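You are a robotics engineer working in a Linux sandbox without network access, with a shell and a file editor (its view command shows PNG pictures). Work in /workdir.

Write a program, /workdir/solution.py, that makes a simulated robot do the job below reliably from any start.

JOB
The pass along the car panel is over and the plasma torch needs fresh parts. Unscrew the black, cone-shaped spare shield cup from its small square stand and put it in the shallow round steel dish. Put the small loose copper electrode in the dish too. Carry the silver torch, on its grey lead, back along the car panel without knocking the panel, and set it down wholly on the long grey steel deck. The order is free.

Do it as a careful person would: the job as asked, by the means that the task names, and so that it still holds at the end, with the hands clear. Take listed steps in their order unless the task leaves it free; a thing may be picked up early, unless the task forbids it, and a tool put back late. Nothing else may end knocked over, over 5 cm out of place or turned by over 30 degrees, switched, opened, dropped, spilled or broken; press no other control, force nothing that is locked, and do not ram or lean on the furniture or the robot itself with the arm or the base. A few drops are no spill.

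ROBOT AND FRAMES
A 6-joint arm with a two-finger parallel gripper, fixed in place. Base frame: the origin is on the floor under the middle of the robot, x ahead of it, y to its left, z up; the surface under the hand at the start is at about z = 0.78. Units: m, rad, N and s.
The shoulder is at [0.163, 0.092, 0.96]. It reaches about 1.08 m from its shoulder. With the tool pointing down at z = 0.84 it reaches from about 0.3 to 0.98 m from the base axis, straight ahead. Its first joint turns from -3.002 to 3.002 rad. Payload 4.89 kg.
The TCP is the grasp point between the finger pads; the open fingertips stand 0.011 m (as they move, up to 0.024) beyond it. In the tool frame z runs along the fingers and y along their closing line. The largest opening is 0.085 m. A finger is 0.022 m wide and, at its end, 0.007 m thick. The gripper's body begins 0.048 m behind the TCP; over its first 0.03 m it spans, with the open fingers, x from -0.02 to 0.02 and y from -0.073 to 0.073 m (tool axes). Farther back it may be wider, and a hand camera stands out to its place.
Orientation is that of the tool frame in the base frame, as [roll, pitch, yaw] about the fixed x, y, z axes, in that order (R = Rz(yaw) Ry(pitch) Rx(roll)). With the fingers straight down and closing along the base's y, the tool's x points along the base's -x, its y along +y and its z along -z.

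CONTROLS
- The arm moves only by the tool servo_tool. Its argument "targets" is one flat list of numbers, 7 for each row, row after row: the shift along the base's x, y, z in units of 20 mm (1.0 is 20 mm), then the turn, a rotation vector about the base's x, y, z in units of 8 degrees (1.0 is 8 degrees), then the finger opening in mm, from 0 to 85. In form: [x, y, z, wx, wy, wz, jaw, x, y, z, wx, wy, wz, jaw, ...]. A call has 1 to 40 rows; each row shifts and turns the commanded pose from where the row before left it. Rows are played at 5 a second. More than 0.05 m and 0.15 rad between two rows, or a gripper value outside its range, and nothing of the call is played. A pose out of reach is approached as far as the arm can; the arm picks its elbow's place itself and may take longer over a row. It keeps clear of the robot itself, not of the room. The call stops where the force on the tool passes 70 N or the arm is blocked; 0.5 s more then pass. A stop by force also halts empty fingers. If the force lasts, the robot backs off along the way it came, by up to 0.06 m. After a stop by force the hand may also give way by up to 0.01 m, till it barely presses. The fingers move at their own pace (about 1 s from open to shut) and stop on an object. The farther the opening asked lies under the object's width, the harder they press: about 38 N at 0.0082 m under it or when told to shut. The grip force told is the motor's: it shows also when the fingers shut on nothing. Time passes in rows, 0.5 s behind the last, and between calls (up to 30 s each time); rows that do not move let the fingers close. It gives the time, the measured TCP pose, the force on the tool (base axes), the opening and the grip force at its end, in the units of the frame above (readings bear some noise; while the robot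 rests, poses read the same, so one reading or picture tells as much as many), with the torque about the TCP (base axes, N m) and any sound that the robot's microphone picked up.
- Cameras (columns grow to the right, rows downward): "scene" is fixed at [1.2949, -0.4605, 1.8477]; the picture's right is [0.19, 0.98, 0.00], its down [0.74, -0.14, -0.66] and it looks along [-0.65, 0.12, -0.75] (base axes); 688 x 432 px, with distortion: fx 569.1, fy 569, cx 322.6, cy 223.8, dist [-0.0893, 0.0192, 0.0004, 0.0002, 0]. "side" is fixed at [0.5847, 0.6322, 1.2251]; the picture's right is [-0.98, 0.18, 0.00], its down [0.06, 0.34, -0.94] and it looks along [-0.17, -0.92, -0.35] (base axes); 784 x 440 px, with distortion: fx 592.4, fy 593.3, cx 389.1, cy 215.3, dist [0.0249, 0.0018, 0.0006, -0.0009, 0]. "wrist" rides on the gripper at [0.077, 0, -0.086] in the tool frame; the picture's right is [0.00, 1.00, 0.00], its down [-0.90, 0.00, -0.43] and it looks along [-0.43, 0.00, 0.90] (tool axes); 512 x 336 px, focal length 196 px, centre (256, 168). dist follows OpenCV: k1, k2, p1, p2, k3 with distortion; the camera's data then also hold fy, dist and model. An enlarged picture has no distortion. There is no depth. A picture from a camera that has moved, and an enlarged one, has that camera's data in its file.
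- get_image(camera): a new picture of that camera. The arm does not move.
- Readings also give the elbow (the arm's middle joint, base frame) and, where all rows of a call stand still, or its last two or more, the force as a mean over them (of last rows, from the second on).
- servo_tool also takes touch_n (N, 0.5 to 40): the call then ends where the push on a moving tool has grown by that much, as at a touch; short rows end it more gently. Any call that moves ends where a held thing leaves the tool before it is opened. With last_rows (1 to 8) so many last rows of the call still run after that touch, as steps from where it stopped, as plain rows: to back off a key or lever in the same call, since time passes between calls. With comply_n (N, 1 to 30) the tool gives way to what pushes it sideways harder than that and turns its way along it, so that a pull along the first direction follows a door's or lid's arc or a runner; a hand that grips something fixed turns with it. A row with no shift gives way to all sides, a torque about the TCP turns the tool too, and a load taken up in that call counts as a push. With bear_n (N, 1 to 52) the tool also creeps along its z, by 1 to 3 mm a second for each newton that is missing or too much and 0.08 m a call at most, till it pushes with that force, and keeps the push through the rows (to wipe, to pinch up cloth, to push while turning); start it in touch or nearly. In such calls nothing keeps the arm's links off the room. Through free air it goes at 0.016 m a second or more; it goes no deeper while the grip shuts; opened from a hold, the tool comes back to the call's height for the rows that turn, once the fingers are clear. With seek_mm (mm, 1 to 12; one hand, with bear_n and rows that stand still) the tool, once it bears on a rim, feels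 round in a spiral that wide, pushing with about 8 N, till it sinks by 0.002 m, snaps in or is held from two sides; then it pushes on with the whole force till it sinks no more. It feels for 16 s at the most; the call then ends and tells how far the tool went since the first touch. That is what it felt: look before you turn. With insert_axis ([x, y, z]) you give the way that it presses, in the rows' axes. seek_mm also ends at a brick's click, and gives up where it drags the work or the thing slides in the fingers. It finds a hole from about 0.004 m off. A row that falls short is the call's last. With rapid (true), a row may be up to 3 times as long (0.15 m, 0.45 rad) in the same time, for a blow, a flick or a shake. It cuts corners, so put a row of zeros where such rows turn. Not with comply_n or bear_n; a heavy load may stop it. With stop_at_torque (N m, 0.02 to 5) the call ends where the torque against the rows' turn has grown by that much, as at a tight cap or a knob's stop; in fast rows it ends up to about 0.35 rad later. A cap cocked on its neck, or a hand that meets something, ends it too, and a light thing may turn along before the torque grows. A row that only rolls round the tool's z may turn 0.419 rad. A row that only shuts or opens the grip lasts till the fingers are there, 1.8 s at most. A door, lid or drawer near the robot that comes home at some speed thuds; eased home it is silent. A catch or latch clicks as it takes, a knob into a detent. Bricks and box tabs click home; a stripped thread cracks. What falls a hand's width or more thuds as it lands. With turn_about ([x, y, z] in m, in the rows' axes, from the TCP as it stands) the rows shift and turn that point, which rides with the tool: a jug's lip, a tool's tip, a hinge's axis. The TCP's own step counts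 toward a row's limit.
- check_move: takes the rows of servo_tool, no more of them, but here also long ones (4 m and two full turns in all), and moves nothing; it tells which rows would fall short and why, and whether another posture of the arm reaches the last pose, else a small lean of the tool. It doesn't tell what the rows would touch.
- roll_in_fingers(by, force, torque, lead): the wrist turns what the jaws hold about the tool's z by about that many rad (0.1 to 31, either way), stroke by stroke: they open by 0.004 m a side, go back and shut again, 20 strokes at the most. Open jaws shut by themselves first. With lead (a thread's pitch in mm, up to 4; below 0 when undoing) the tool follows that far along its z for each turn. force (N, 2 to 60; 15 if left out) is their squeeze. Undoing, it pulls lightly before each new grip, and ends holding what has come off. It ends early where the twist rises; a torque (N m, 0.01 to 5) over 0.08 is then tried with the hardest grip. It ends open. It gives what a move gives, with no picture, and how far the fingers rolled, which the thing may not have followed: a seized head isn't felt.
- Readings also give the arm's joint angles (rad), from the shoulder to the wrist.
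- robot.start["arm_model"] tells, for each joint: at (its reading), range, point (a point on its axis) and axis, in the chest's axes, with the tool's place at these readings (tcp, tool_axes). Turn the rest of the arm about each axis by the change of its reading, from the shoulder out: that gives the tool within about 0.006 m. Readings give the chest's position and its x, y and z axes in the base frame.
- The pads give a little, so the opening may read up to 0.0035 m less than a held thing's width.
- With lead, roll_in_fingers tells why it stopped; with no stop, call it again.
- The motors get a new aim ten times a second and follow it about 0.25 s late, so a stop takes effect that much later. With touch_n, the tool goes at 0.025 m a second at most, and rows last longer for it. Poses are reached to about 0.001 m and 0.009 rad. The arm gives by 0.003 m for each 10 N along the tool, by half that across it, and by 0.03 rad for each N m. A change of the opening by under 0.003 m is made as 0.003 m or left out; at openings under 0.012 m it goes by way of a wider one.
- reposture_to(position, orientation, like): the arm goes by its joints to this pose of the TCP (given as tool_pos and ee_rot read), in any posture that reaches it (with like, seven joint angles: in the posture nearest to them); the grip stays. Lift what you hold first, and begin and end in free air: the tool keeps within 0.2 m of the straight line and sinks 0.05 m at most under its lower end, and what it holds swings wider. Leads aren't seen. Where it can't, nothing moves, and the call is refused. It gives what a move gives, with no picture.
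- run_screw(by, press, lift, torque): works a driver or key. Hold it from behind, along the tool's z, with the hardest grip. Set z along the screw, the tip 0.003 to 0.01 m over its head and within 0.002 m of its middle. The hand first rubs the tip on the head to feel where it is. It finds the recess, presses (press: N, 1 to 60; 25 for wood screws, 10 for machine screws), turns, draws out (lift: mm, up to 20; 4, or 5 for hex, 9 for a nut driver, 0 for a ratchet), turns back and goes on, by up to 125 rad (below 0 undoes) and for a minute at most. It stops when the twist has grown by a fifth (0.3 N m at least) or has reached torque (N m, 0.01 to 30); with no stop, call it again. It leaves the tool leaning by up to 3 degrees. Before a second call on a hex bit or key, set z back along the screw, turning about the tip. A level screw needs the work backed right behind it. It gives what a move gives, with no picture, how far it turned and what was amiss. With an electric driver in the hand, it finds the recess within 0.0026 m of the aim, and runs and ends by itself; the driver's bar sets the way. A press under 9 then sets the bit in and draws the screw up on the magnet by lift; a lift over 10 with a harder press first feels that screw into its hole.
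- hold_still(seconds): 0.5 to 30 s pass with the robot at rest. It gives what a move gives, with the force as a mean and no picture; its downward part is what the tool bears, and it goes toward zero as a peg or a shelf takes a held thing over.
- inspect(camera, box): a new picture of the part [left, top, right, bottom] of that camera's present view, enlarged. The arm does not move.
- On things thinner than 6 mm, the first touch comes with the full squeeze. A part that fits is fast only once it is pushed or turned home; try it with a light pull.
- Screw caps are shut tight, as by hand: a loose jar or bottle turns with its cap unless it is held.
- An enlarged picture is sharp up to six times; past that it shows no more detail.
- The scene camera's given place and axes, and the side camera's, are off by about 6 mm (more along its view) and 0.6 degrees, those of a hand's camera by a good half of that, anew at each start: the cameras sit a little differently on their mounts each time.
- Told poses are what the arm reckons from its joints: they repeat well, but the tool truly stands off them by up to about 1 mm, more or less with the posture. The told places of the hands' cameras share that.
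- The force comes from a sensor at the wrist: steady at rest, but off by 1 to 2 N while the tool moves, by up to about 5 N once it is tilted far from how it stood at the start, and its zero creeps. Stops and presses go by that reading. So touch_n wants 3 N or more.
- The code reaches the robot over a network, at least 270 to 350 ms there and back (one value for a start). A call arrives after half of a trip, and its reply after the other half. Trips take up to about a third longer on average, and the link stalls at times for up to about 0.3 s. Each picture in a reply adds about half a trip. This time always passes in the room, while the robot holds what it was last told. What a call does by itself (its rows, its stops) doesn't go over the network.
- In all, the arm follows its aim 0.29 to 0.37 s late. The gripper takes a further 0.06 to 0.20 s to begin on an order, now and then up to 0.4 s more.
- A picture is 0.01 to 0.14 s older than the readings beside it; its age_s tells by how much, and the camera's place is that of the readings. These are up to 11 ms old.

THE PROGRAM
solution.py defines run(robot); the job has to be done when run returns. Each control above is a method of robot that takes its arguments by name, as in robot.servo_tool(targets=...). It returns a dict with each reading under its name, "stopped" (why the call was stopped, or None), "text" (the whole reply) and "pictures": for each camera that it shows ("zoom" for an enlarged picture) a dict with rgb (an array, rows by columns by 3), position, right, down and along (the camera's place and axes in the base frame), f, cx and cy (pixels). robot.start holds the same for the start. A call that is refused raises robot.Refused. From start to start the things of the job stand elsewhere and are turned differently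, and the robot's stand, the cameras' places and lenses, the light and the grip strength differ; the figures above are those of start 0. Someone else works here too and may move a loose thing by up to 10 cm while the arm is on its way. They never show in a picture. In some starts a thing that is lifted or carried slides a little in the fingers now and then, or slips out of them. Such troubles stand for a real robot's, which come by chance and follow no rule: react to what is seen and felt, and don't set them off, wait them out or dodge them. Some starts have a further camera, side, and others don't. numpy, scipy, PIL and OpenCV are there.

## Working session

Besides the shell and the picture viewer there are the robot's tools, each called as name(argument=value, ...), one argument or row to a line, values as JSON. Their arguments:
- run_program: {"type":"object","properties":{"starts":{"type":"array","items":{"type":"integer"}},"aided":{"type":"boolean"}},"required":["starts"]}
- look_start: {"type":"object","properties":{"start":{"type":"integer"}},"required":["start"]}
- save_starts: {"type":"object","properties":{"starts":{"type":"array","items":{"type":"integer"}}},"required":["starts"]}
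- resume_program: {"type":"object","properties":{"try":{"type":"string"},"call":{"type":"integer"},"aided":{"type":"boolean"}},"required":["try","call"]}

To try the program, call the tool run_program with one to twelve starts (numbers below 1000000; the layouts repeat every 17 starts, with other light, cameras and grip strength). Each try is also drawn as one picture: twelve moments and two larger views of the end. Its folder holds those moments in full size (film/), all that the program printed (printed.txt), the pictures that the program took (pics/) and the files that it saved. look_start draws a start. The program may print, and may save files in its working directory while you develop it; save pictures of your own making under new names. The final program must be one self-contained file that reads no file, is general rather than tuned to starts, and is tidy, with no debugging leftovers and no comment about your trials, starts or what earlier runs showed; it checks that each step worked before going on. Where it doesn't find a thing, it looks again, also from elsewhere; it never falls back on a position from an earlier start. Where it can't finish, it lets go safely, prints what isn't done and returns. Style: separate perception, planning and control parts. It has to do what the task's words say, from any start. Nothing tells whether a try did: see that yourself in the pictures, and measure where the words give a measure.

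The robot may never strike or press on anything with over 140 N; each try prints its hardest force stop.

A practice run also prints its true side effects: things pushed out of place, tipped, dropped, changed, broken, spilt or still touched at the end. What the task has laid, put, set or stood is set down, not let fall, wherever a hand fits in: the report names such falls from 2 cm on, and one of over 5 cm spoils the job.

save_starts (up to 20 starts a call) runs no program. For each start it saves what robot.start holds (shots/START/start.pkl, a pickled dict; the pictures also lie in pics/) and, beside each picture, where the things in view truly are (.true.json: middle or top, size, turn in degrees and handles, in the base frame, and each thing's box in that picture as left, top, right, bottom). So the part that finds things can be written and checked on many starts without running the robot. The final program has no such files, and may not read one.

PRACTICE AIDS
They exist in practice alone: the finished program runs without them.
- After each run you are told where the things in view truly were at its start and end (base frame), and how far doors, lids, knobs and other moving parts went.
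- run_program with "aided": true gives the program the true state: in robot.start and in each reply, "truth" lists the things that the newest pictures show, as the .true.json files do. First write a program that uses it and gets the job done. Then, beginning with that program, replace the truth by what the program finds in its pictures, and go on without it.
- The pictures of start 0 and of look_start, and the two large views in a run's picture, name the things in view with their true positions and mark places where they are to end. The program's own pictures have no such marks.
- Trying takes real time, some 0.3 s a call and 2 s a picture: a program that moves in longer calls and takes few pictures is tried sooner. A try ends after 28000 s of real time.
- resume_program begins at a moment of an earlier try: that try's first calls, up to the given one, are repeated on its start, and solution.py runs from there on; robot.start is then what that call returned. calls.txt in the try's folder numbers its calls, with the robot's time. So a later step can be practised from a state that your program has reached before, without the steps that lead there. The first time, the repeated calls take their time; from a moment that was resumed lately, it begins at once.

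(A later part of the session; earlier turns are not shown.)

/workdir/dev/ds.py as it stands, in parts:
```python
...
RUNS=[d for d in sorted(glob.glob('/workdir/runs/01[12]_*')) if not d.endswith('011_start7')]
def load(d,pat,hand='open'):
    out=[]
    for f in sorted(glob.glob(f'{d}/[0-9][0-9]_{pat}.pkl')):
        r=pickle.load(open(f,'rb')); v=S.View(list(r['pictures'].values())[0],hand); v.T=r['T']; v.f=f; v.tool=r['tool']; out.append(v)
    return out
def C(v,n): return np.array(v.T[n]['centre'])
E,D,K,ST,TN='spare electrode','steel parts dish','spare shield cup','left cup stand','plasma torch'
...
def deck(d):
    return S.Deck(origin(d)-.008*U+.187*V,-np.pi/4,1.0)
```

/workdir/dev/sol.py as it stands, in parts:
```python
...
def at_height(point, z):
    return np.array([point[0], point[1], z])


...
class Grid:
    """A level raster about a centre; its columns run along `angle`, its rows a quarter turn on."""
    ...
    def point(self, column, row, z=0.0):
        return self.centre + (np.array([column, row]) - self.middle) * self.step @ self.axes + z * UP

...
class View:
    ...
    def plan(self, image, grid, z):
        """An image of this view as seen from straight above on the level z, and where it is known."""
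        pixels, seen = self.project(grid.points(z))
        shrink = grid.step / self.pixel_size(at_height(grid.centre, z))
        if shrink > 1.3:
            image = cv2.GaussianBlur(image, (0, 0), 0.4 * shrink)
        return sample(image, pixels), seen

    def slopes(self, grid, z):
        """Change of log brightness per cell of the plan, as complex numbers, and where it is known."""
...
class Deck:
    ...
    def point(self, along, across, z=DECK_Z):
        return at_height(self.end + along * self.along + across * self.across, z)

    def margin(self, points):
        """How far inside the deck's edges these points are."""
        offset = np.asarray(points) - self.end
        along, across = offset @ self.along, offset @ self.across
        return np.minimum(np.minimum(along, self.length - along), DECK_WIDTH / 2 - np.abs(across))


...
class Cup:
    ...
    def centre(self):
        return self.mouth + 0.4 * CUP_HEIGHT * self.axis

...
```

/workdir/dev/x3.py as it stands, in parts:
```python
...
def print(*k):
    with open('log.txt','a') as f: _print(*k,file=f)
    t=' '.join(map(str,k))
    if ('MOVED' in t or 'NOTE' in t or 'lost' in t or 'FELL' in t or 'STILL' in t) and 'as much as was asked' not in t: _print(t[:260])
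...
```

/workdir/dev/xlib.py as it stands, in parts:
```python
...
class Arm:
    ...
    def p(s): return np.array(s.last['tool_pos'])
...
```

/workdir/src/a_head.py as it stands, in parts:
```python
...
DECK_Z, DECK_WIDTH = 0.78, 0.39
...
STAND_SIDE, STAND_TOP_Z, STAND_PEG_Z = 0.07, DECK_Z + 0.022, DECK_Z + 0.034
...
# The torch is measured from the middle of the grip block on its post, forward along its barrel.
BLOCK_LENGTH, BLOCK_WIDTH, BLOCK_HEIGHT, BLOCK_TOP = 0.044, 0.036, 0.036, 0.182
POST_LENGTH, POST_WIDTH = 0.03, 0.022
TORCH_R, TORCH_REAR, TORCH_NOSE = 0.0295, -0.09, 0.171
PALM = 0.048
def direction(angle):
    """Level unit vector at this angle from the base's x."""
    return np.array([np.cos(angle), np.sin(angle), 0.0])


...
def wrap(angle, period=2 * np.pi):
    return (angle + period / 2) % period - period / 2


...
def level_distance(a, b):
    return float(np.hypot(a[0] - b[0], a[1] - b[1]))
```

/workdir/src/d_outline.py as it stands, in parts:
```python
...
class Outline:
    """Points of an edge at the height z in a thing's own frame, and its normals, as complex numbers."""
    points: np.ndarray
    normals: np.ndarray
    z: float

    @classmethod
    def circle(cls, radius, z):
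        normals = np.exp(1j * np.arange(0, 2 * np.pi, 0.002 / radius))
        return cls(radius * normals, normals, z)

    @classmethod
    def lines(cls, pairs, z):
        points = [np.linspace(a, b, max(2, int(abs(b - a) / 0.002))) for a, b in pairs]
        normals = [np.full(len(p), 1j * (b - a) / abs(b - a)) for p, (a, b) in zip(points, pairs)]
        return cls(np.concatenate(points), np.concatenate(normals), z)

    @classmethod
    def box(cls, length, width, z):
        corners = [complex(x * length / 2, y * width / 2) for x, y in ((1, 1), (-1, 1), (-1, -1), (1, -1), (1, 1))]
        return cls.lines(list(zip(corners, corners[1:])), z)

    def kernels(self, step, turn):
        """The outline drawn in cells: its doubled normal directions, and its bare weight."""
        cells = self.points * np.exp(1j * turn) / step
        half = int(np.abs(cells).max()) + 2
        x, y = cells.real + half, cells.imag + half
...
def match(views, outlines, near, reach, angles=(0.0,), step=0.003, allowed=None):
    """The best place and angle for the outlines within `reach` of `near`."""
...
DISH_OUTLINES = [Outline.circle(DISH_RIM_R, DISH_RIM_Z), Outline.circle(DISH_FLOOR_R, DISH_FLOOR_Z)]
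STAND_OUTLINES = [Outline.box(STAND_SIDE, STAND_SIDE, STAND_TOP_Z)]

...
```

View /workdir/dev/a.png

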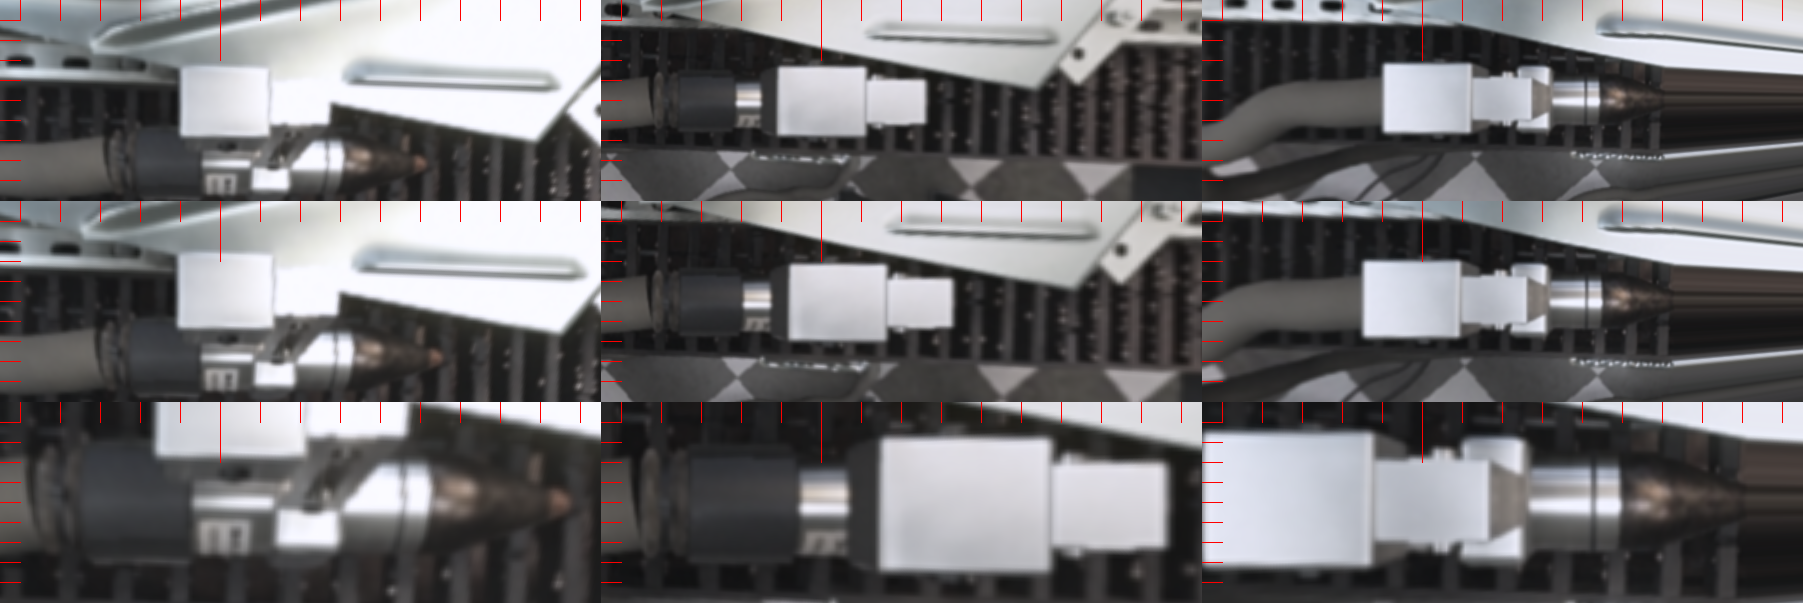

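```bash
cd /workdir && python3 - <<'E'
s=open('src/a_head.py').read()
s=s.replace("BLOCK_LENGTH, BLOCK_WIDTH, BLOCK_HEIGHT, BLOCK_TOP = 0.044, 0.036, 0.036, 0.182","BLOCK_LENGTH, BLOCK_WIDTH, BLOCK_TOP_Z = 0.044, 0.036, DECK_Z + 0.182")
s=s.replace("POST_LENGTH, POST_WIDTH = 0.03, 0.022","POST_LENGTH, POST_WIDTH = 0.031, 0.022")
s=s.replace("TORCH_R, TORCH_REAR, TORCH_NOSE = 0.0295, -0.09, 0.171","TORCH_R, BARREL_R, BARREL_Z = 0.0295, 0.023, DECK_Z + 0.029\nTORCH_REAR, SILVER_REAR, SILVER_FRONT, TORCH_NOSE = -0.09, -0.017, 0.102, 0.171")
open('src/a_head.py','w').write(s)
s=open('src/d_outline.py').read()
s=s.replace('''    @classmethod
    def lines(cls, pairs, z):
        points = [np.linspace(a, b, max(2, int(abs(b - a) / 0.002))) for a, b in pairs]
        normals = [np.full(len(p), 1j * (b - a) / abs(b - a)) for p, (a, b) in zip(points, pairs)]
        return cls(np.concatenate(points), np.concatenate(normals), z)

    @classmethod
    def box(cls, length, width, z):
        corners = [complex(x * length / 2, y * width / 2) for x, y in ((1, 1), (-1, 1), (-1, -1), (1, -1), (1, 1))]
        return cls.lines(list(zip(corners, corners[1:])), z)
''','''    @classmethod
    def mirrored(cls, corners, z):
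        """Straight edges through these corners (x, y), and through their mirror images about the x axis."""
        pairs = [(complex(a[0], side * a[1]), complex(b[0], side * b[1]))
                 for a, b in zip(corners, corners[1:]) for side in (1, -1)]
        points = [np.linspace(a, b, max(2, int(abs(b - a) / 0.002))) for a, b in pairs]
        normals = [np.full(len(p), 1j * (b - a) / abs(b - a)) for p, (a, b) in zip(points, pairs)]
        return cls(np.concatenate(points), np.concatenate(normals), z)

    @classmethod
    def box(cls, rear, front, width, z):
        return cls.mirrored([(rear, 0), (rear, width / 2), (front, width / 2), (front, 0)], z)
''')
s=s.replace("[Outline.box(STAND_SIDE, STAND_SIDE, STAND_TOP_Z)]",'''[Outline.box(-STAND_SIDE / 2, STAND_SIDE / 2, STAND_SIDE, STAND_TOP_Z)]
BARREL_OUTLINE = Outline.mirrored([(SILVER_REAR, 0), (SILVER_REAR, BARREL_R), (SILVER_FRONT, BARREL_R),
                                   (SILVER_FRONT, 0), (SILVER_FRONT, BARREL_R), (TORCH_NOSE, 0.004)], BARREL_Z + 0.006)


def handle_outlines(z):
    """The tops of the torch's grip block and of its post."""
    rear, front = -BLOCK_LENGTH / 2, BLOCK_LENGTH / 2
    return [Outline.box(rear, front, BLOCK_WIDTH, z), Outline.box(front, front + POST_LENGTH, POST_WIDTH, z)]''')
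s+='''

def find_torch(views, near, reach):
    """The upright torch: the middle of its grip block, and the way its nose points."""
    handle = handle_outlines(BLOCK_TOP_Z)
    rough = match(views, handle + [BARREL_OUTLINE], near, reach, np.radians(np.arange(0, 360, 5)))
    torch = match(views, handle, rough.centre, 0.005, rough.angle + np.radians(np.arange(-4, 4.1, 1)), 0.001)
    torch.score = rough.score
    return torch
'''
open('src/d_outline.py','w').write(s)
E
cd dev; cat > t_t.py <<'E'
from ds import *
for d in RUNS:
    out=[]; t=time.time()
    for pat,sl in (('sweep',slice(0,4)),('t',slice(0,1)),('t',slice(2,3)),('t',slice(1,3)),('tput',slice(0,1)),('end',slice(0,1))):
        vs=load(d,pat)[sl]
        if not vs: continue
        a=np.radians(vs[-1].T[TN]['yaw']-90); c=C(vs[-1],TN)-.021*S.direction(a); near,reach=(np.array([.35,-.35,0]),.5) if pat=='sweep' else (c+[.02,.01,0],.13)
        s=S.find_torch(vs,near,reach)
        s2=S.match(vs,S.handle_outlines(.962)+[S.BARREL_OUTLINE],near,reach,np.radians(np.arange(0,360,5)),allowed=lambda p:np.linalg.norm((p-c)[...,:2],axis=-1)>.04)
        out.append(f'{S.level_distance(s.centre,c)*1e3:3.0f} {np.degrees(S.wrap(s.angle-a)):3.0f} {s.score:.2f}/{s2.score:.2f}')
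    print(d[-7:],' | '.join(out),f'{time.time()-t:.1f}')
E
python3 t_t.py
```

```text
start10  79 179 0.30/0.30 |   1 -180 0.44/0.39 |   3   1 0.45/0.35 | 117  11 0.42/0.42 |   4   1 0.47/0.40 |   1   0 0.48/0.35 25.1
start11   3   1 0.39/0.28 |   3 179 0.43/0.40 |   2   1 0.50/0.34 |   1   1 0.44/0.42 |   4   0 0.46/0.36 |   2   1 0.49/0.35 25.4
_start3   1   0 0.38/0.33 |   1   1 0.43/0.38 |   1   1 0.54/0.37 |   1   1 0.47/0.41 |   2   1 0.52/0.36 |   2   1 0.41/0.32 24.9
_start4   6   4 0.31/0.26 |   4 -180 0.45/0.38 |   4   1 0.52/0.36 | 117  10 0.42/0.42 |   1   1 0.47/0.34 |   4   1 0.48/0.33 25.2
_start5 198 -177 0.30/0.30 |   5 -179 0.44/0.43 |   6 178 0.47/0.37 | 117  10 0.40/0.40 |   8   0 0.42/0.34 |  11   0 0.49/0.34 23.7
_start6   4   2 0.38/0.28 |   3 -179 0.45/0.40 |   3   1 0.52/0.39 |   2   0 0.46/0.45 |   4  -1 0.53/0.38 |   4   0 0.52/0.34 24.3
_start9   2   0 0.31/0.30 |   3 -180 0.43/0.37 |   2 178 0.45/0.35 |   2 -180 0.42/0.39 |   2 178 0.40/0.31 |   5   0 0.44/0.35 24.9
start12  13   3 0.31/0.27 |   4 -180 0.44/0.38 |   4 178 0.47/0.37 |   3 177 0.39/0.37 |   5   0 0.42/0.35 |   9   0 0.46/0.33 23.7
start13  78 178 0.34/0.34 |   2 179 0.43/0.38 |   0   0 0.52/0.37 |   1   1 0.44/0.43 |   2  -1 0.47/0.38 |   4   0 0.50/0.35 23.0
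start14   7   1 0.39/0.35 |   4 -179 0.43/0.38 |   4 -180 0.46/0.37 | 115  10 0.44/0.44 |   4   1 0.44/0.34 |   8   0 0.49/0.34 22.2
start15   8   2 0.39/0.28 |   4 179 0.44/0.40 |   3   1 0.53/0.37 |   4   1 0.43/0.42 |   8  -1 0.55/0.38 |   3   0 0.48/0.34 21.9
start16   4   3 0.36/0.29 |   5 -180 0.44/0.41 |   4 179 0.48/0.37 | 116   5 0.40/0.40 |   6  -1 0.44/0.37 |   5   1 0.52/0.34 22.2
start17  78 179 0.34/0.34 |   2 -180 0.42/0.39 |   2   1 0.48/0.34 | 117   6 0.43/0.43 |   3   0 0.48/0.37 |   3   1 0.53/0.34 24.3
start18   3   0 0.38/0.36 |   3 179 0.44/0.40 |   2   0 0.48/0.34 |   1  -1 0.44/0.44 |   5  -1 0.48/0.38 |   3   0 0.51/0.33 24.1
start19 151 -178 0.26/0.26 |   2 179 0.43/0.39 |   2 178 0.47/0.34 |   1 -180 0.42/0.38 |   1 179 0.41/0.33 |   6   1 0.46/0.35 24.8
start20   6   1 0.38/0.34 |   3 179 0.45/0.37 |   4   1 0.48/0.36 |   3 178 0.37/0.32 |   2   1 0.46/0.37 |   6   1 0.49/0.35 24.2
start21   4   1 0.32/0.27 |   2   1 0.44/0.41 |   2   1 0.47/0.34 | 117   8 0.43/0.43 |   6   0 0.48/0.38 |   0   1 0.53/0.34 23.0
start25  77 -174 0.30/0.30 |   6 -178 0.44/0.41 |   6 -179 0.49/0.38 | 116   5 0.40/0.40 |   8   0 0.46/0.35 |   8   1 0.52/0.34 24.1
_start7  72 -169 0.28/0.28 |   5   0 0.46/0.40 |   6   0 0.50/0.36 | 115   5 0.40/0.40 |   9   0 0.50/0.37 |   6   0 0.52/0.37 23.1
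```

```bash
cd /workdir && cat > src/d_outline.py <<'E'


# ---------------------------------------------------------------------------------------------
# Perception: things known by their level outlines (dish, stand, torch)
# ---------------------------------------------------------------------------------------------
PLAIN, STEP, EDGE = 0, 1, 2


@dataclass
class Outline:
    """Points at the height z in a thing's own frame, with normals, as complex numbers.

    `kind` is what shows there: an EDGE, a STEP to brighter along the normal, or a PLAIN face.
    """
    points: np.ndarray
    normals: np.ndarray
    z: float
    kind: int

    @classmethod
    def circle(cls, radius, z):
        normals = np.exp(1j * np.arange(0, 2 * np.pi, 0.002 / radius))
        return cls(radius * normals, normals, z, EDGE)

    @classmethod
    def mirrored(cls, lines, z, kind):
        """Lines through corners (x, y), brighter on their right, and their mirror images about the x axis."""
        pairs = [(complex(*a), complex(*b)) for corners in lines for a, b in zip(corners, corners[1:])]
        points = [np.linspace(a, b, max(2, int(abs(b - a) / 0.002))) for a, b in pairs]
        normals = np.concatenate([np.full(len(p), -1j * (b - a) / abs(b - a)) for p, (a, b) in zip(points, pairs)])
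        points = np.concatenate(points)
        return cls(np.append(points, points.conj()), np.append(normals, normals.conj()), z, kind)

    @classmethod
    def face(cls, rear, front, width, z):
        return cls.mirrored([[(rear, y), (front, y)] for y in np.arange(0.002, width / 2, 0.004)], z, PLAIN)

    def evidence(self, slope):
        strength = np.abs(slope) / np.hypot(np.abs(slope), 0.04)
        if self.kind == PLAIN:
            return 1 - 2 * strength ** 2 + 0j
        return (strength * np.exp(1j * np.angle(slope))) ** self.kind

    def kernels(self, step, turn):
        """The outline drawn in cells: the evidence it expects, and its bare weight."""
        cells = self.points * np.exp(1j * turn) / step
        half = int(np.abs(cells).max()) + 2
        x, y = cells.real + half, cells.imag + half
        expected, bare = np.zeros((2 * half + 1,) * 2, complex), np.zeros((2 * half + 1,) * 2)
        for column, row in itertools.product((x.astype(int), x.astype(int) + 1), (y.astype(int), y.astype(int) + 1)):
            share = (1 - np.abs(x - column)) * (1 - np.abs(y - row)) / len(cells)
            np.add.at(expected, (row, column), share * (self.normals * np.exp(1j * turn)) ** self.kind)
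            np.add.at(bare, (row, column), share)
        return expected, bare


@dataclass
class Sighting:
    centre: np.ndarray
    angle: float
    score: float


def correlate(image, kernel):
    return cv2.filter2D(image.astype(np.float32), -1, kernel.astype(np.float32), borderType=cv2.BORDER_CONSTANT)


def outline_scores(views, outline, grid, angles):
    """For each angle and cell: how well the views bear the outline out, up to 1."""
    evidence, seen = 0, 0
    for view in views:
        slope, known = view.slopes(grid, outline.z)
        evidence, seen = evidence + known * outline.evidence(slope), seen + known
    scores = []
    for angle in angles:
        expected, bare = outline.kernels(grid.step, angle - grid.angle)
        agreement = correlate(evidence.real, expected.real) + correlate(evidence.imag, expected.imag)
        scores.append(agreement / np.maximum(correlate(seen, bare), 0.3 + 0.4 * len(views)))
    return np.array(scores)


def match(views, outlines, near, reach, angles=(0.0,), step=0.003, allowed=None):
    """The best place and angle for the outlines within `reach` of `near`."""
    size = max(np.abs(outline.points).max() for outline in outlines)
    grid = Grid(near, reach + size + 3 * step, step)
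    inside = np.hypot(*np.meshgrid(grid.xs, grid.ys)) <= reach
    if allowed:
        inside &= allowed(grid.points(DECK_Z))
    scores = sum(outline_scores(views, outline, grid, angles) for outline in outlines) / len(outlines)
    scores = np.where(inside, scores, -1)
    index, row, column = np.unravel_index(scores.argmax(), scores.shape)
    return Sighting(grid.point(column, row), float(angles[index]), float(scores.max()))


def box_corners(rear, front, width):
    return [(rear, 0), (rear, width / 2), (front, width / 2), (front, 0)]


def handle_outlines(z):
    """The bright tops of the torch's grip block and of its post."""
    rear, front = -BLOCK_LENGTH / 2, BLOCK_LENGTH / 2
    block = box_corners(rear, front, BLOCK_WIDTH)[:3] + [(front, POST_WIDTH / 2)]
    post = box_corners(front, front + POST_LENGTH, POST_WIDTH)[1:]
    return [Outline.mirrored([block], z, STEP), Outline.mirrored([post], z, STEP),
            Outline.face(rear + 0.007, front - 0.007, BLOCK_WIDTH - 0.012, z)]


DISH_OUTLINES = [Outline.circle(DISH_RIM_R, DISH_RIM_Z), Outline.circle(DISH_FLOOR_R, DISH_FLOOR_Z)]
STAND_OUTLINES = [Outline.mirrored([box_corners(-STAND_SIDE / 2, STAND_SIDE / 2, STAND_SIDE)], STAND_TOP_Z, EDGE)]
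BARREL_OUTLINES = [Outline.mirrored([[(SILVER_REAR, 0), (SILVER_REAR, 0.017)], [(SILVER_FRONT, 0.017), (SILVER_FRONT, 0)]],
                                    BARREL_Z + 0.015, STEP)]


def find_dish(views, deck, near, reach):
    rough = match(views, DISH_OUTLINES, near, reach, allowed=lambda points: deck.margin(points) > 0)
    dish = match(views, DISH_OUTLINES, rough.centre, 0.005, step=0.0015)
    dish.score = rough.score
    return dish


def find_stand(views, deck, near, reach):
    rough = match(views, STAND_OUTLINES, near, reach, np.radians(np.arange(0, 90, 6)),
                  allowed=lambda points: deck.margin(points) > 0)
    stand = match(views, STAND_OUTLINES, rough.centre, 0.005, rough.angle + np.radians(np.arange(-4, 5, 2)), 0.0015)
    stand.score = rough.score
    return stand


def find_torch(views, near, reach):
    """The upright torch: the middle of its grip block, and the way its nose points."""
    handle = handle_outlines(BLOCK_TOP_Z)
    rough = match(views, handle + BARREL_OUTLINES, near, reach, np.radians(np.arange(0, 360, 6)))
    torch = match(views, handle, rough.centre, 0.005, rough.angle + np.radians(np.arange(-4, 4.1, 1)), 0.001)
    torch.score = rough.score
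    return torch
E
cd dev; sed -i 's/+\[S.BARREL_OUTLINE\]/+S.BARREL_OUTLINES/' t_t.py; python3 t_t.py
```

```text
start10 771 119 0.51/0.51 |   2   1 0.68/0.55 |   3   1 0.63/0.50 |   1   1 0.61/0.42 |   4  -1 0.60/0.48 |   1   1 0.84/0.52 21.6
start11   2  -3 0.60/0.42 |   2   1 0.68/0.57 |   2   0 0.71/0.50 |   1   1 0.66/0.48 |   5  -1 0.64/0.50 |   1   1 0.85/0.51 22.6
_start3   1   1 0.66/0.44 |   1   1 0.67/0.53 |   1   0 0.76/0.48 |   1   1 0.73/0.41 |   2   1 0.67/0.53 |   2   1 0.81/0.51 21.7
_start4   5  -1 0.55/0.43 |   3   1 0.72/0.53 |   2  -1 0.69/0.50 |   0   3 0.59/0.36 |   1   1 0.63/0.50 |   5   1 0.85/0.51 22.2
_start5  13  -3 0.48/0.44 |   5   1 0.57/0.55 |   4   7 0.59/0.52 |   6   1 0.45/0.42 |  93  91 0.52/0.52 |  10   1 0.81/0.50 22.1
_start6   4  -3 0.66/0.49 |   3   0 0.72/0.56 |   3   2 0.71/0.53 |   1   0 0.69/0.41 |   3 -180 0.65/0.51 |   4   0 0.86/0.57 23.4
_start9   2   2 0.51/0.47 |   1   0 0.61/0.53 |   2 178 0.62/0.53 |   1   3 0.55/0.46 |   2 178 0.57/0.55 |   6  -1 0.79/0.49 23.1
start12  10  -3 0.51/0.44 |   3   2 0.60/0.55 |   4   7 0.58/0.51 |   1   3 0.50/0.41 |   7 178 0.54/0.52 |   9   0 0.80/0.50 23.5
start13 758  74 0.46/0.46 |   2   1 0.68/0.55 |   0   2 0.65/0.51 |   1   1 0.66/0.40 |   2  -1 0.59/0.51 |   4   0 0.85/0.52 23.8
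start14   5   1 0.62/0.43 |   4   1 0.69/0.54 |   4   7 0.60/0.51 |   4   2 0.54/0.47 |   4   0 0.57/0.54 |   8   0 0.84/0.51 23.0
start15   7  -3 0.63/0.43 |   4   1 0.72/0.54 |   3   1 0.79/0.50 |   5   2 0.69/0.46 |   7 -179 0.65/0.49 |   3   0 0.88/0.56 24.1
start16   5  -3 0.59/0.40 |   4   1 0.67/0.55 |   4   2 0.63/0.50 |   3   1 0.60/0.40 |   6 -180 0.60/0.53 |   5   1 0.84/0.54 25.0
start17  72 -99 0.45/0.45 |   2   1 0.67/0.55 |   2   3 0.59/0.50 |   1   1 0.64/0.39 |   3  -1 0.62/0.48 |   4   0 0.86/0.54 24.7
start18   3   1 0.65/0.45 |   3   0 0.71/0.54 |   2   2 0.67/0.48 |   2   1 0.63/0.40 |   5  -1 0.65/0.52 |   2   0 0.88/0.55 23.0
start19 285 -180 0.53/0.53 |   2   1 0.65/0.53 |   3 178 0.58/0.53 |   1   3 0.52/0.40 |  79  71 0.54/0.54 |   6   1 0.81/0.50 22.7
start20   6   1 0.66/0.43 |   4   1 0.70/0.54 |   4   0 0.61/0.52 |   1   5 0.51/0.40 |   2   1 0.61/0.51 |   6   1 0.86/0.52 21.7
start21   4  -1 0.52/0.42 |   2   1 0.70/0.54 |   2   2 0.62/0.49 |   1   1 0.58/0.38 |   6  -1 0.63/0.51 |   0   1 0.86/0.55 21.8
start25  76 -107 0.48/0.48 |   6   1 0.66/0.54 |   5 179 0.57/0.50 |   4   2 0.49/0.40 |   8   2 0.54/0.54 |   8   1 0.85/0.54 22.0
_start7  72 -106 0.49/0.49 |   4   1 0.72/0.54 |   5   2 0.63/0.48 |   4   1 0.52/0.44 |   8   0 0.67/0.54 |   5   1 0.87/0.55 22.5
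```

```bash
cd /workdir/dev && cat > t_tf.py <<'E'
from ds import *
O=S.Outline
def tone(o,sign): o.kind=3; o.sign=sign; return o
hz=.962; H=S.handle_outlines(hz)
F={'blk':H[0],'post':H[1],'plain':H[2],'steps':S.BARREL_OUTLINES[0],'ttone':tone(O.face(-.015,.047,.016,hz),1),
 'nut':tone(O.face(-.065,-.025,.03,.822),-1),'nutpl':O.face(-.06,-.028,.022,.822),'silv':tone(O.face(.065,.098,.024,.822),1),'silvr':tone(O.face(-.012,.06,.024,.822),1),'cone':tone(O.face(.108,.15,.024,.815),-1),
 'lead':O.face(-.13,-.10,.02,.815),'sides':O.mirrored([[(-.015,.023),(.1,.023)]],.809,S.STEP),'cop':tone(O.face(.164,.172,.006,.811),0)}
def fields(vs,o,g):
    ev=0;seen=0
    for v in vs:
        s,k=v.slopes(g,o.z)
        if o.kind==3:
            if o.sign: e=o.sign*np.tanh((v.plan(v.light,g,o.z)[0]-np.median(v.light))/.6)+0j
            else: e=cv2.dilate(v.plan(v.copper,g,o.z)[0],np.ones((3,3)))+0j
        else: e=o.evidence(s)
        ev=ev+k*e; seen=seen+k
    return ev,seen
angles=np.radians(np.arange(1,360,6))
data=[]
for d in RUNS:
    for pat,sl in (('sweep',slice(0,4)),('t',slice(0,1)),('end',slice(0,1))):
        vs=load(d,pat)[sl]
        if not vs: continue
        a=np.radians(vs[-1].T[TN]['yaw']-90); c=C(vs[-1],TN)-.021*S.direction(a); near,reach=(np.array([.35,-.35,0]),.6) if pat=='sweep' else (c+[.02,.01,0],.3)
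        g=S.Grid(near,reach,.004); M=[]
        for n,o in F.items():
            ev,seen=fields(vs,o,g); m=[]; kd=o.kind; o.kind=0 if kd==3 else kd
            for an in angles:
                ex,bare=o.kernels(g.step,an); m.append((S.correlate(ev.real,ex.real)+S.correlate(ev.imag,ex.imag))/np.maximum(S.correlate(seen,bare),.3+.4*len(vs)))
            o.kind=kd; M.append(np.array(m,np.float16))
        M=np.stack(M,-1); dist=np.linalg.norm((g.points(0)-c)[...,:2],axis=-1)[None]; da=abs(S.wrap(angles-a))[:,None,None]
        pos=M[(dist<.012)&(da<.11)].astype(np.float32); neg=M[(dist>.03)|(da>.5)]; sc=neg.astype(np.float32).sum(1)
        keep=np.argpartition(-sc,20000)[:20000]; data.append((d,pat,pos,neg[keep].astype(np.float32)))
pickle.dump((list(F),data),open('/tmp/tf.pkl','wb'))
E
time python3 t_tf.py; cat > t_tf2.py <<'E'
import pickle,numpy as np
np.set_printoptions(precision=2,suppress=True,linewidth=200)
names,data=pickle.load(open('/tmp/tf.pkl','rb')); print(names)
def show(w):
    for pat in ('sweep','t','end'):
        P=np.array([p[(p@w).argmax()] for d,q,p,n in data if q==pat]); N=np.array([n[(n@w).argmax()] for d,q,p,n in data if q==pat])
        print(pat,'pos',P.mean(0),'\n  neg',N.mean(0),'\n  ',P@w,'\n  ',N@w)
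show(np.ones(len(names))/len(names))
E
python3 t_tf2.py
```

```text
['blk', 'post', 'plain', 'steps', 'ttone', 'nut', 'nutpl', 'silv', 'silvr', 'cone', 'lead', 'sides', 'cop']
sweep pos [ 0.43  0.6   0.22  0.65  0.69 -0.14 -0.32  0.62  0.68  0.07  0.21  0.75  0.56] 
  neg [ 0.1   0.16  0.65  0.44  0.55 -0.35  0.74  0.57  0.61  0.62  0.84  0.1   0.01] 
   [0.31 0.43 0.43 0.38 0.39 0.44 0.43 0.39 0.32 0.46 0.44 0.42 0.32 0.46 0.33 0.45 0.38 0.31 0.28] 
   [0.41 0.38 0.4  0.36 0.39 0.41 0.38 0.4  0.4  0.39 0.38 0.39 0.38 0.39 0.4  0.39 0.36 0.36 0.4 ]
t pos [0.81 0.68 0.16 0.68 0.92 0.31 0.13 0.85 0.51 0.21 0.29 0.22 0.45] 
  neg [ 0.08  0.64 -0.13  0.5   0.68 -0.81  0.58  0.9   0.89  0.63  0.94  0.39  0.  ] 
   [0.49 0.49 0.45 0.49 0.46 0.49 0.46 0.46 0.47 0.49 0.49 0.48 0.48 0.5  0.48 0.5  0.48 0.46 0.48] 
   [0.42 0.42 0.41 0.41 0.4  0.41 0.41 0.41 0.41 0.4  0.42 0.41 0.41 0.4  0.41 0.42 0.39 0.39 0.39]
end pos [ 0.69  0.77  0.39  0.81  0.84  0.08 -0.39  0.65  0.58  0.68  0.35  0.64  0.07] 
  neg [ 0.17  0.15  0.9   0.68  0.61 -0.45  0.64  0.68  0.52  0.57  0.84  0.33  0.05] 
   [0.46 0.48 0.49 0.48 0.45 0.5  0.45 0.44 0.48 0.45 0.49 0.47 0.47 0.47 0.46 0.49 0.47 0.48 0.51] 
   [0.42 0.43 0.41 0.42 0.45 0.45 0.43 0.45 0.44 0.45 0.44 0.44 0.44 0.44 0.44 0.44 0.44 0.44 0.43]
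real	7m56.206s
user	7m37.807s
sys	0m11.523s
```

```bash
cd /workdir/dev && cat >> t_tf2.py <<'E'
from scipy.optimize import linprog
def fit(mask):
    w=mask/mask.sum(); rows=[]
    for it in range(25):
        P=np.array([p[(p@w).argmax()] for d,q,p,n in data])
        for d,q,p,n in data: rows+=list(n[np.argsort(-(n@w))[:3]])
        N=np.array(rows); k=len(w)
        # max tp - tn - slack
        A=np.vstack([np.c_[-P,np.ones(len(P)),np.zeros(len(P)),-np.eye(len(P))],np.c_[N,np.zeros(len(N)),-np.ones(len(N)),np.zeros((len(N),len(P)))]])
        r=linprog(np.r_[np.zeros(k),-1,1,np.ones(len(P))*.15],A_ub=A,b_ub=np.zeros(len(A)),A_eq=[np.r_[np.ones(k),0,0,np.zeros(len(P))]],b_eq=[1],bounds=[(0,m) for m in mask]+[(None,None)]*2+[(0,None)]*len(P))
        w=r.x[:k]
    print('W',dict(zip(names,np.round(w,2).tolist())),r.x[k:k+2]); return w
print('=====')
show(fit(np.ones(len(names))))
for sel in (['blk','post','steps','sides'],['blk','post','steps','sides','cop'],['blk','post','steps','sides','cop','plain']):
    w=np.array([n in sel for n in names],float); print(sel); show(w/w.sum())
E
python3 t_tf2.py | sed -n '/=====/,$p' | grep -v "pos\|neg" ; python3 t_tf2.py | grep W
```

```text
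=====
   [0.52 0.59 0.67 0.6  0.57 0.59 0.62 0.59 0.54 0.68 0.58 0.6  0.55 0.67 0.53 0.66 0.58 0.52 0.5 ] 
   [0.37 0.39 0.41 0.46 0.44 0.44 0.42 0.43 0.38 0.44 0.4  0.46 0.39 0.4  0.38 0.43 0.45 0.38 0.35]
   [0.56 0.51 0.53 0.56 0.53 0.55 0.54 0.55 0.56 0.56 0.53 0.56 0.55 0.59 0.57 0.58 0.57 0.56 0.57] 
   [0.45 0.44 0.45 0.45 0.45 0.46 0.46 0.45 0.46 0.45 0.45 0.44 0.44 0.45 0.45 0.44 0.45 0.45 0.45]
   [0.61 0.59 0.56 0.6  0.6  0.61 0.56 0.6  0.59 0.59 0.57 0.6  0.62 0.61 0.58 0.58 0.63 0.6  0.62] 
   [0.43 0.43 0.46 0.43 0.42 0.46 0.4  0.42 0.45 0.43 0.43 0.43 0.45 0.46 0.45 0.44 0.46 0.44 0.46]
   [0.51 0.66 0.67 0.64 0.61 0.69 0.61 0.62 0.54 0.69 0.64 0.69 0.54 0.69 0.52 0.69 0.64 0.51 0.46] 
   [0.42 0.43 0.55 0.59 0.49 0.47 0.51 0.47 0.43 0.57 0.45 0.59 0.44 0.46 0.46 0.56 0.6  0.45 0.44]
   [0.62 0.56 0.59 0.63 0.56 0.61 0.55 0.57 0.6  0.61 0.61 0.61 0.62 0.64 0.6  0.63 0.64 0.6  0.62] 
   [0.67 0.65 0.65 0.64 0.65 0.64 0.68 0.67 0.65 0.66 0.64 0.65 0.65 0.66 0.66 0.63 0.67 0.65 0.64]
   [0.78 0.79 0.75 0.8  0.76 0.8  0.76 0.76 0.8  0.79 0.8  0.81 0.82 0.81 0.78 0.82 0.82 0.81 0.83] 
   [0.48 0.5  0.53 0.51 0.47 0.5  0.51 0.47 0.5  0.49 0.5  0.49 0.5  0.51 0.49 0.51 0.51 0.54 0.52]
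   [0.53 0.64 0.66 0.62 0.59 0.65 0.6  0.6  0.56 0.68 0.62 0.63 0.55 0.67 0.53 0.67 0.6  0.53 0.49] 
   [0.34 0.34 0.44 0.47 0.39 0.38 0.41 0.38 0.34 0.45 0.36 0.47 0.35 0.36 0.37 0.44 0.48 0.36 0.35]
   [0.59 0.55 0.56 0.59 0.53 0.57 0.54 0.55 0.58 0.58 0.57 0.58 0.58 0.61 0.57 0.6  0.6  0.57 0.59] 
   [0.54 0.52 0.52 0.51 0.52 0.51 0.54 0.53 0.52 0.53 0.52 0.52 0.52 0.52 0.52 0.5  0.53 0.52 0.51]
   [0.68 0.66 0.64 0.68 0.66 0.69 0.64 0.66 0.66 0.67 0.66 0.68 0.7  0.69 0.65 0.67 0.71 0.68 0.7 ] 
   [0.39 0.4  0.43 0.41 0.37 0.45 0.4  0.38 0.45 0.39 0.4  0.39 0.4  0.54 0.48 0.41 0.41 0.43 0.43]
   [0.47 0.59 0.63 0.55 0.5  0.61 0.55 0.52 0.48 0.62 0.6  0.55 0.47 0.63 0.47 0.64 0.52 0.45 0.42] 
   [0.37 0.34 0.34 0.33 0.32 0.35 0.34 0.31 0.34 0.38 0.34 0.32 0.3  0.32 0.33 0.34 0.33 0.32 0.3 ]
   [0.52 0.51 0.49 0.54 0.44 0.53 0.44 0.45 0.5  0.51 0.54 0.5  0.5  0.55 0.48 0.53 0.51 0.48 0.52] 
   [0.5  0.48 0.47 0.47 0.47 0.47 0.49 0.49 0.47 0.48 0.47 0.47 0.47 0.48 0.48 0.46 0.49 0.47 0.46]
   [0.68 0.68 0.68 0.7  0.64 0.69 0.63 0.64 0.66 0.64 0.69 0.66 0.68 0.69 0.61 0.66 0.68 0.64 0.68] 
   [0.47 0.46 0.43 0.45 0.47 0.47 0.45 0.46 0.48 0.47 0.48 0.48 0.49 0.5  0.47 0.48 0.49 0.49 0.49]
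W {'blk': 0.07, 'post': 0.26, 'plain': 0.0, 'steps': 0.05, 'ttone': 0.12, 'nut': 0.06, 'nutpl': 0.0, 'silv': 0.01, 'silvr': 0.0, 'cone': 0.0, 'lead': 0.02, 'sides': 0.19, 'cop': 0.23} [0.53 0.46]
```

```bash
cd /workdir && python3 - <<'E'
s=open('src/d_outline.py').read()
s=s.replace("PLAIN, STEP, EDGE = 0, 1, 2","COPPER, STEP, EDGE = 0, 1, 2")
s=s.replace("or a PLAIN face.","or COPPER.")
a=s.index("    @classmethod\n    def face"); b=s.index("    def kernels")
s=s[:a]+'''    def evidence(self, view, grid):
        slope, known = view.slopes(grid, self.z)
        if self.kind == COPPER:
            return known * cv2.dilate(view.plan(view.copper, grid, self.z)[0], np.ones((3, 3))) + 0j, known
        return (slope / np.hypot(np.abs(slope), 0.04)) ** self.kind, known

'''+s[b:]
s=s.replace('''    evidence, seen = 0, 0
    for view in views:
        slope, known = view.slopes(grid, outline.z)
        evidence, seen = evidence + known * outline.evidence(slope), seen + known
''','''    evidence, seen = (sum(maps) for maps in zip(*(outline.evidence(view, grid) for view in views)))
''')
s=s.replace(''', Outline.mirrored([post], z, STEP),
            Outline.face(rear + 0.007, front - 0.007, BLOCK_WIDTH - 0.012, z)]''',''', Outline.mirrored([post], z, STEP)]''')
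a=s.index("BARREL_OUTLINES = "); b=s.index("def find_dish")
s=s[:a]+'''BARREL_OUTLINES = [
    Outline.mirrored([[(SILVER_REAR, BARREL_R), (SILVER_FRONT, BARREL_R)]], BARREL_Z, STEP),
    Outline.mirrored([[(SILVER_REAR, 0), (SILVER_REAR, 0.017)], [(SILVER_FRONT, 0.017), (SILVER_FRONT, 0)]],
                     BARREL_Z + 0.015, STEP),
    Outline.mirrored([[(TORCH_NOSE - 0.007, 0.002), (TORCH_NOSE, 0.002)]], BARREL_Z, COPPER)]


'''+s[b:]
a=s.index("def find_torch")
s=s[:a]+'''def find_torch(views, near, reach, angle=0.0, play=np.pi):
    """The upright torch, pointing within `play` of `angle`: the middle of its grip block, and where it points."""
    outlines = handle_outlines(BLOCK_TOP_Z) + BARREL_OUTLINES
    rough = match(views, outlines, near, reach, angle + np.arange(-play, play, np.radians(4)), 0.004)
    torch = match(views, outlines, rough.centre, 0.008, rough.angle + np.radians(np.arange(-4, 4.1, 1)), 0.002)
    torch.score = rough.score
    return torch


def find_held_block(view, tcp, angle):
    """The top of the grip block between the fingers, at the height at which it fits best."""
    fits = []
    for z in tcp[2] + np.arange(-0.02, 0.032, 0.002):
        fit = match([view], handle_outlines(z), tcp, 0.015, angle + np.radians([-4, 0, 4]), 0.001)
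        fits.append(Sighting(at_height(fit.centre, z), fit.angle, fit.score))
    return max(fits, key=lambda fit: fit.score)
'''
open('src/d_outline.py','w').write(s)
E
cd dev; cat > t_t.py <<'E'
from ds import *
for d in RUNS:
    out=[]; t=time.time()
    for pat,sl in (('sweep',slice(0,4)),('t',slice(0,1)),('t',slice(2,3)),('tput',slice(0,1)),('end',slice(0,1))):
        vs=load(d,pat)[sl]
        if not vs: continue
        a=np.radians(vs[-1].T[TN]['yaw']-90); c=C(vs[-1],TN)-.021*S.direction(a); near,reach=(np.array([.35,-.35,0]),.5) if pat=='sweep' else (c+[.02,.01,0],.13)
        s=S.find_torch(vs,near,reach,*(() if pat=='sweep' else (a+.1,.6)))
        out.append(f'{S.level_distance(s.centre,c)*1e3:3.0f} {np.degrees(S.wrap(s.angle-a)):3.0f} {s.score:.2f}')
    for v in load(d,'tgrip',None)+load(d,'theld',None):
        s=S.find_held_block(v,v.tool[0],np.radians(43)); T=v.T[TN]
        out.append(f"est {(s.centre[2]-v.tool[0][2])*1e3:3.0f} {(s.centre-v.tool[0])@S.direction(.75)*1e3:3.0f} {s.score:.2f} true {(T['centre'][2]+.091-v.tool[0][2])*1e3:3.0f} {T['tilt']}")
    print(d[-7:],' | '.join(out),f'{time.time()-t:.1f}')
E
python3 t_t.py
```

```text
start10   7   0 0.53 |   2  -1 0.60 |   8  -1 0.56 |   8  -3 0.66 |   0  -3 0.66 | est  16  -1 0.77 true  18 90 | est  14  -4 0.88 true  18 89 | est  12  -6 0.83 true  17 88 14.7
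start11   5   0 0.64 |   3   0 0.55 |   6   1 0.60 |   6  -2 0.68 |   2  -2 0.68 | est  18  -1 0.89 true  18 90 | est  16  -4 0.92 true  18 87 | est  12  -2 0.89 true  11 90 14.7
_start3   2   1 0.66 |   0  -1 0.57 |   3   2 0.61 |   3  -2 0.71 |   3  -1 0.63 | est  22   2 0.82 true  18 90 | est  20  -2 0.90 true  19 88 | est  18  -2 0.80 true  18 88 14.9
_start4   7   1 0.62 |   3  -1 0.59 |   4   1 0.59 |   3  -1 0.72 |   4  -1 0.68 | est  22   2 0.84 true  18 90 | est  18  -3 0.89 true  18 87 | est  16  -2 0.85 true  15 89 14.9
_start5   7   1 0.58 |   6  -1 0.53 |   4   3 0.55 |   4  -1 0.60 |   8  -2 0.66 | est   6   1 0.89 true  17 90 | est   6   0 0.90 true  18 90 | est   6  -1 0.89 true  18 88 15.9
_start6   3   1 0.65 |   3  -1 0.58 |   2   1 0.61 |   3  -3 0.65 |   3  -2 0.69 | est  18   3 0.88 true  18 90 | est  16   1 0.91 true  19 88 | est  16  -0 0.83 true  17 88 15.2
_start9   2   0 0.59 |   3  -1 0.53 |   4   3 0.53 |   2  -2 0.56 |   4  -3 0.62 | est   4  -6 0.88 true  17 90 | est   4  -7 0.92 true  18 88 | est   2  -8 0.87 true  17 88 14.2
start12   4   1 0.61 |   3   0 0.54 |   2   4 0.54 |   2  -2 0.60 |   7  -3 0.66 | est   8  -1 0.88 true  18 90 | est   6  -4 0.92 true  19 87 | est   6  -4 0.87 true  16 88 14.3
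start13   4   1 0.54 |   3  -1 0.57 |   3   2 0.59 |   4  -2 0.66 |   3  -3 0.66 | est  16   1 0.85 true  17 90 | est  14  -1 0.90 true  17 89 | est  12  -3 0.87 true  17 88 14.4
start14   3   1 0.68 |   4   0 0.57 |   3   3 0.53 |   2  -1 0.65 |   6  -1 0.66 | est  12   1 0.88 true  19 90 | est  12  -1 0.92 true  19 88 | est  10  -1 0.84 true  17 88 14.9
start15   8   1 0.62 |   3  -1 0.57 |   4   0 0.63 |   6  -2 0.65 |   3  -2 0.65 | est  24   3 0.88 true  17 90 | est  18  -1 0.91 true  14 87 | est   6  -3 0.86 true   1 90 15.2
start16   8   1 0.62 |   6  -1 0.57 |   6   1 0.57 |   6  -1 0.67 |   6  -1 0.68 | est  14  -1 0.88 true  18 90 | est   6  -3 0.92 true  10 88 | est   2  -4 0.89 true   6 91 14.1
start17   4   0 0.55 |   2  -1 0.58 |   2   2 0.56 |   3  -3 0.67 |   2  -2 0.68 | est  16   2 0.82 true  18 90 | est  16   1 0.90 true  18 88 | est  12   0 0.87 true  16 88 14.1
start18   6  -1 0.67 |   3  -2 0.62 |   6   1 0.59 |   6  -3 0.68 |   3  -3 0.68 | est  18  -0 0.86 true  18 90 | est  16  -4 0.89 true  18 87 | est  14  -2 0.85 true  15 89 14.2
start19   2   0 0.52 |   0  -1 0.57 |  12   0 0.55 |   2  -2 0.58 |   4  -2 0.64 | est   8  -3 0.82 true  18 90 | est   6  -6 0.89 true  18 87 | est   4  -7 0.88 true  16 89 14.5
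start20   4   1 0.67 |   4  -1 0.60 |   6   2 0.55 |   4  -2 0.66 |   6  -1 0.66 | est  18   0 0.86 true  18 90 | est  16  -1 0.91 true  18 88 | est  14  -3 0.85 true  18 88 14.4
start21   7   0 0.61 |   2  -1 0.60 |   6   0 0.61 |   8  -3 0.69 |   0  -2 0.71 | est  16  -1 0.86 true  17 90 | est  14  -4 0.90 true  17 87 | est   8  -3 0.87 true  10 90 14.4
start25   8   1 0.52 |   8   0 0.56 |   6   2 0.51 |   7  -1 0.65 |   8  -2 0.67 | est  14   1 0.76 true  18 90 | est  12  -2 0.85 true  18 87 | est   8  -1 0.88 true  14 89 14.7
_start7   8   1 0.49 |   6  -1 0.59 |   6   1 0.54 |   7  -2 0.70 |   6  -1 0.70 | est  20   5 0.75 true  18 90 | est  18   2 0.84 true  18 87 | est  16   1 0.85 true  15 89 14.9
```

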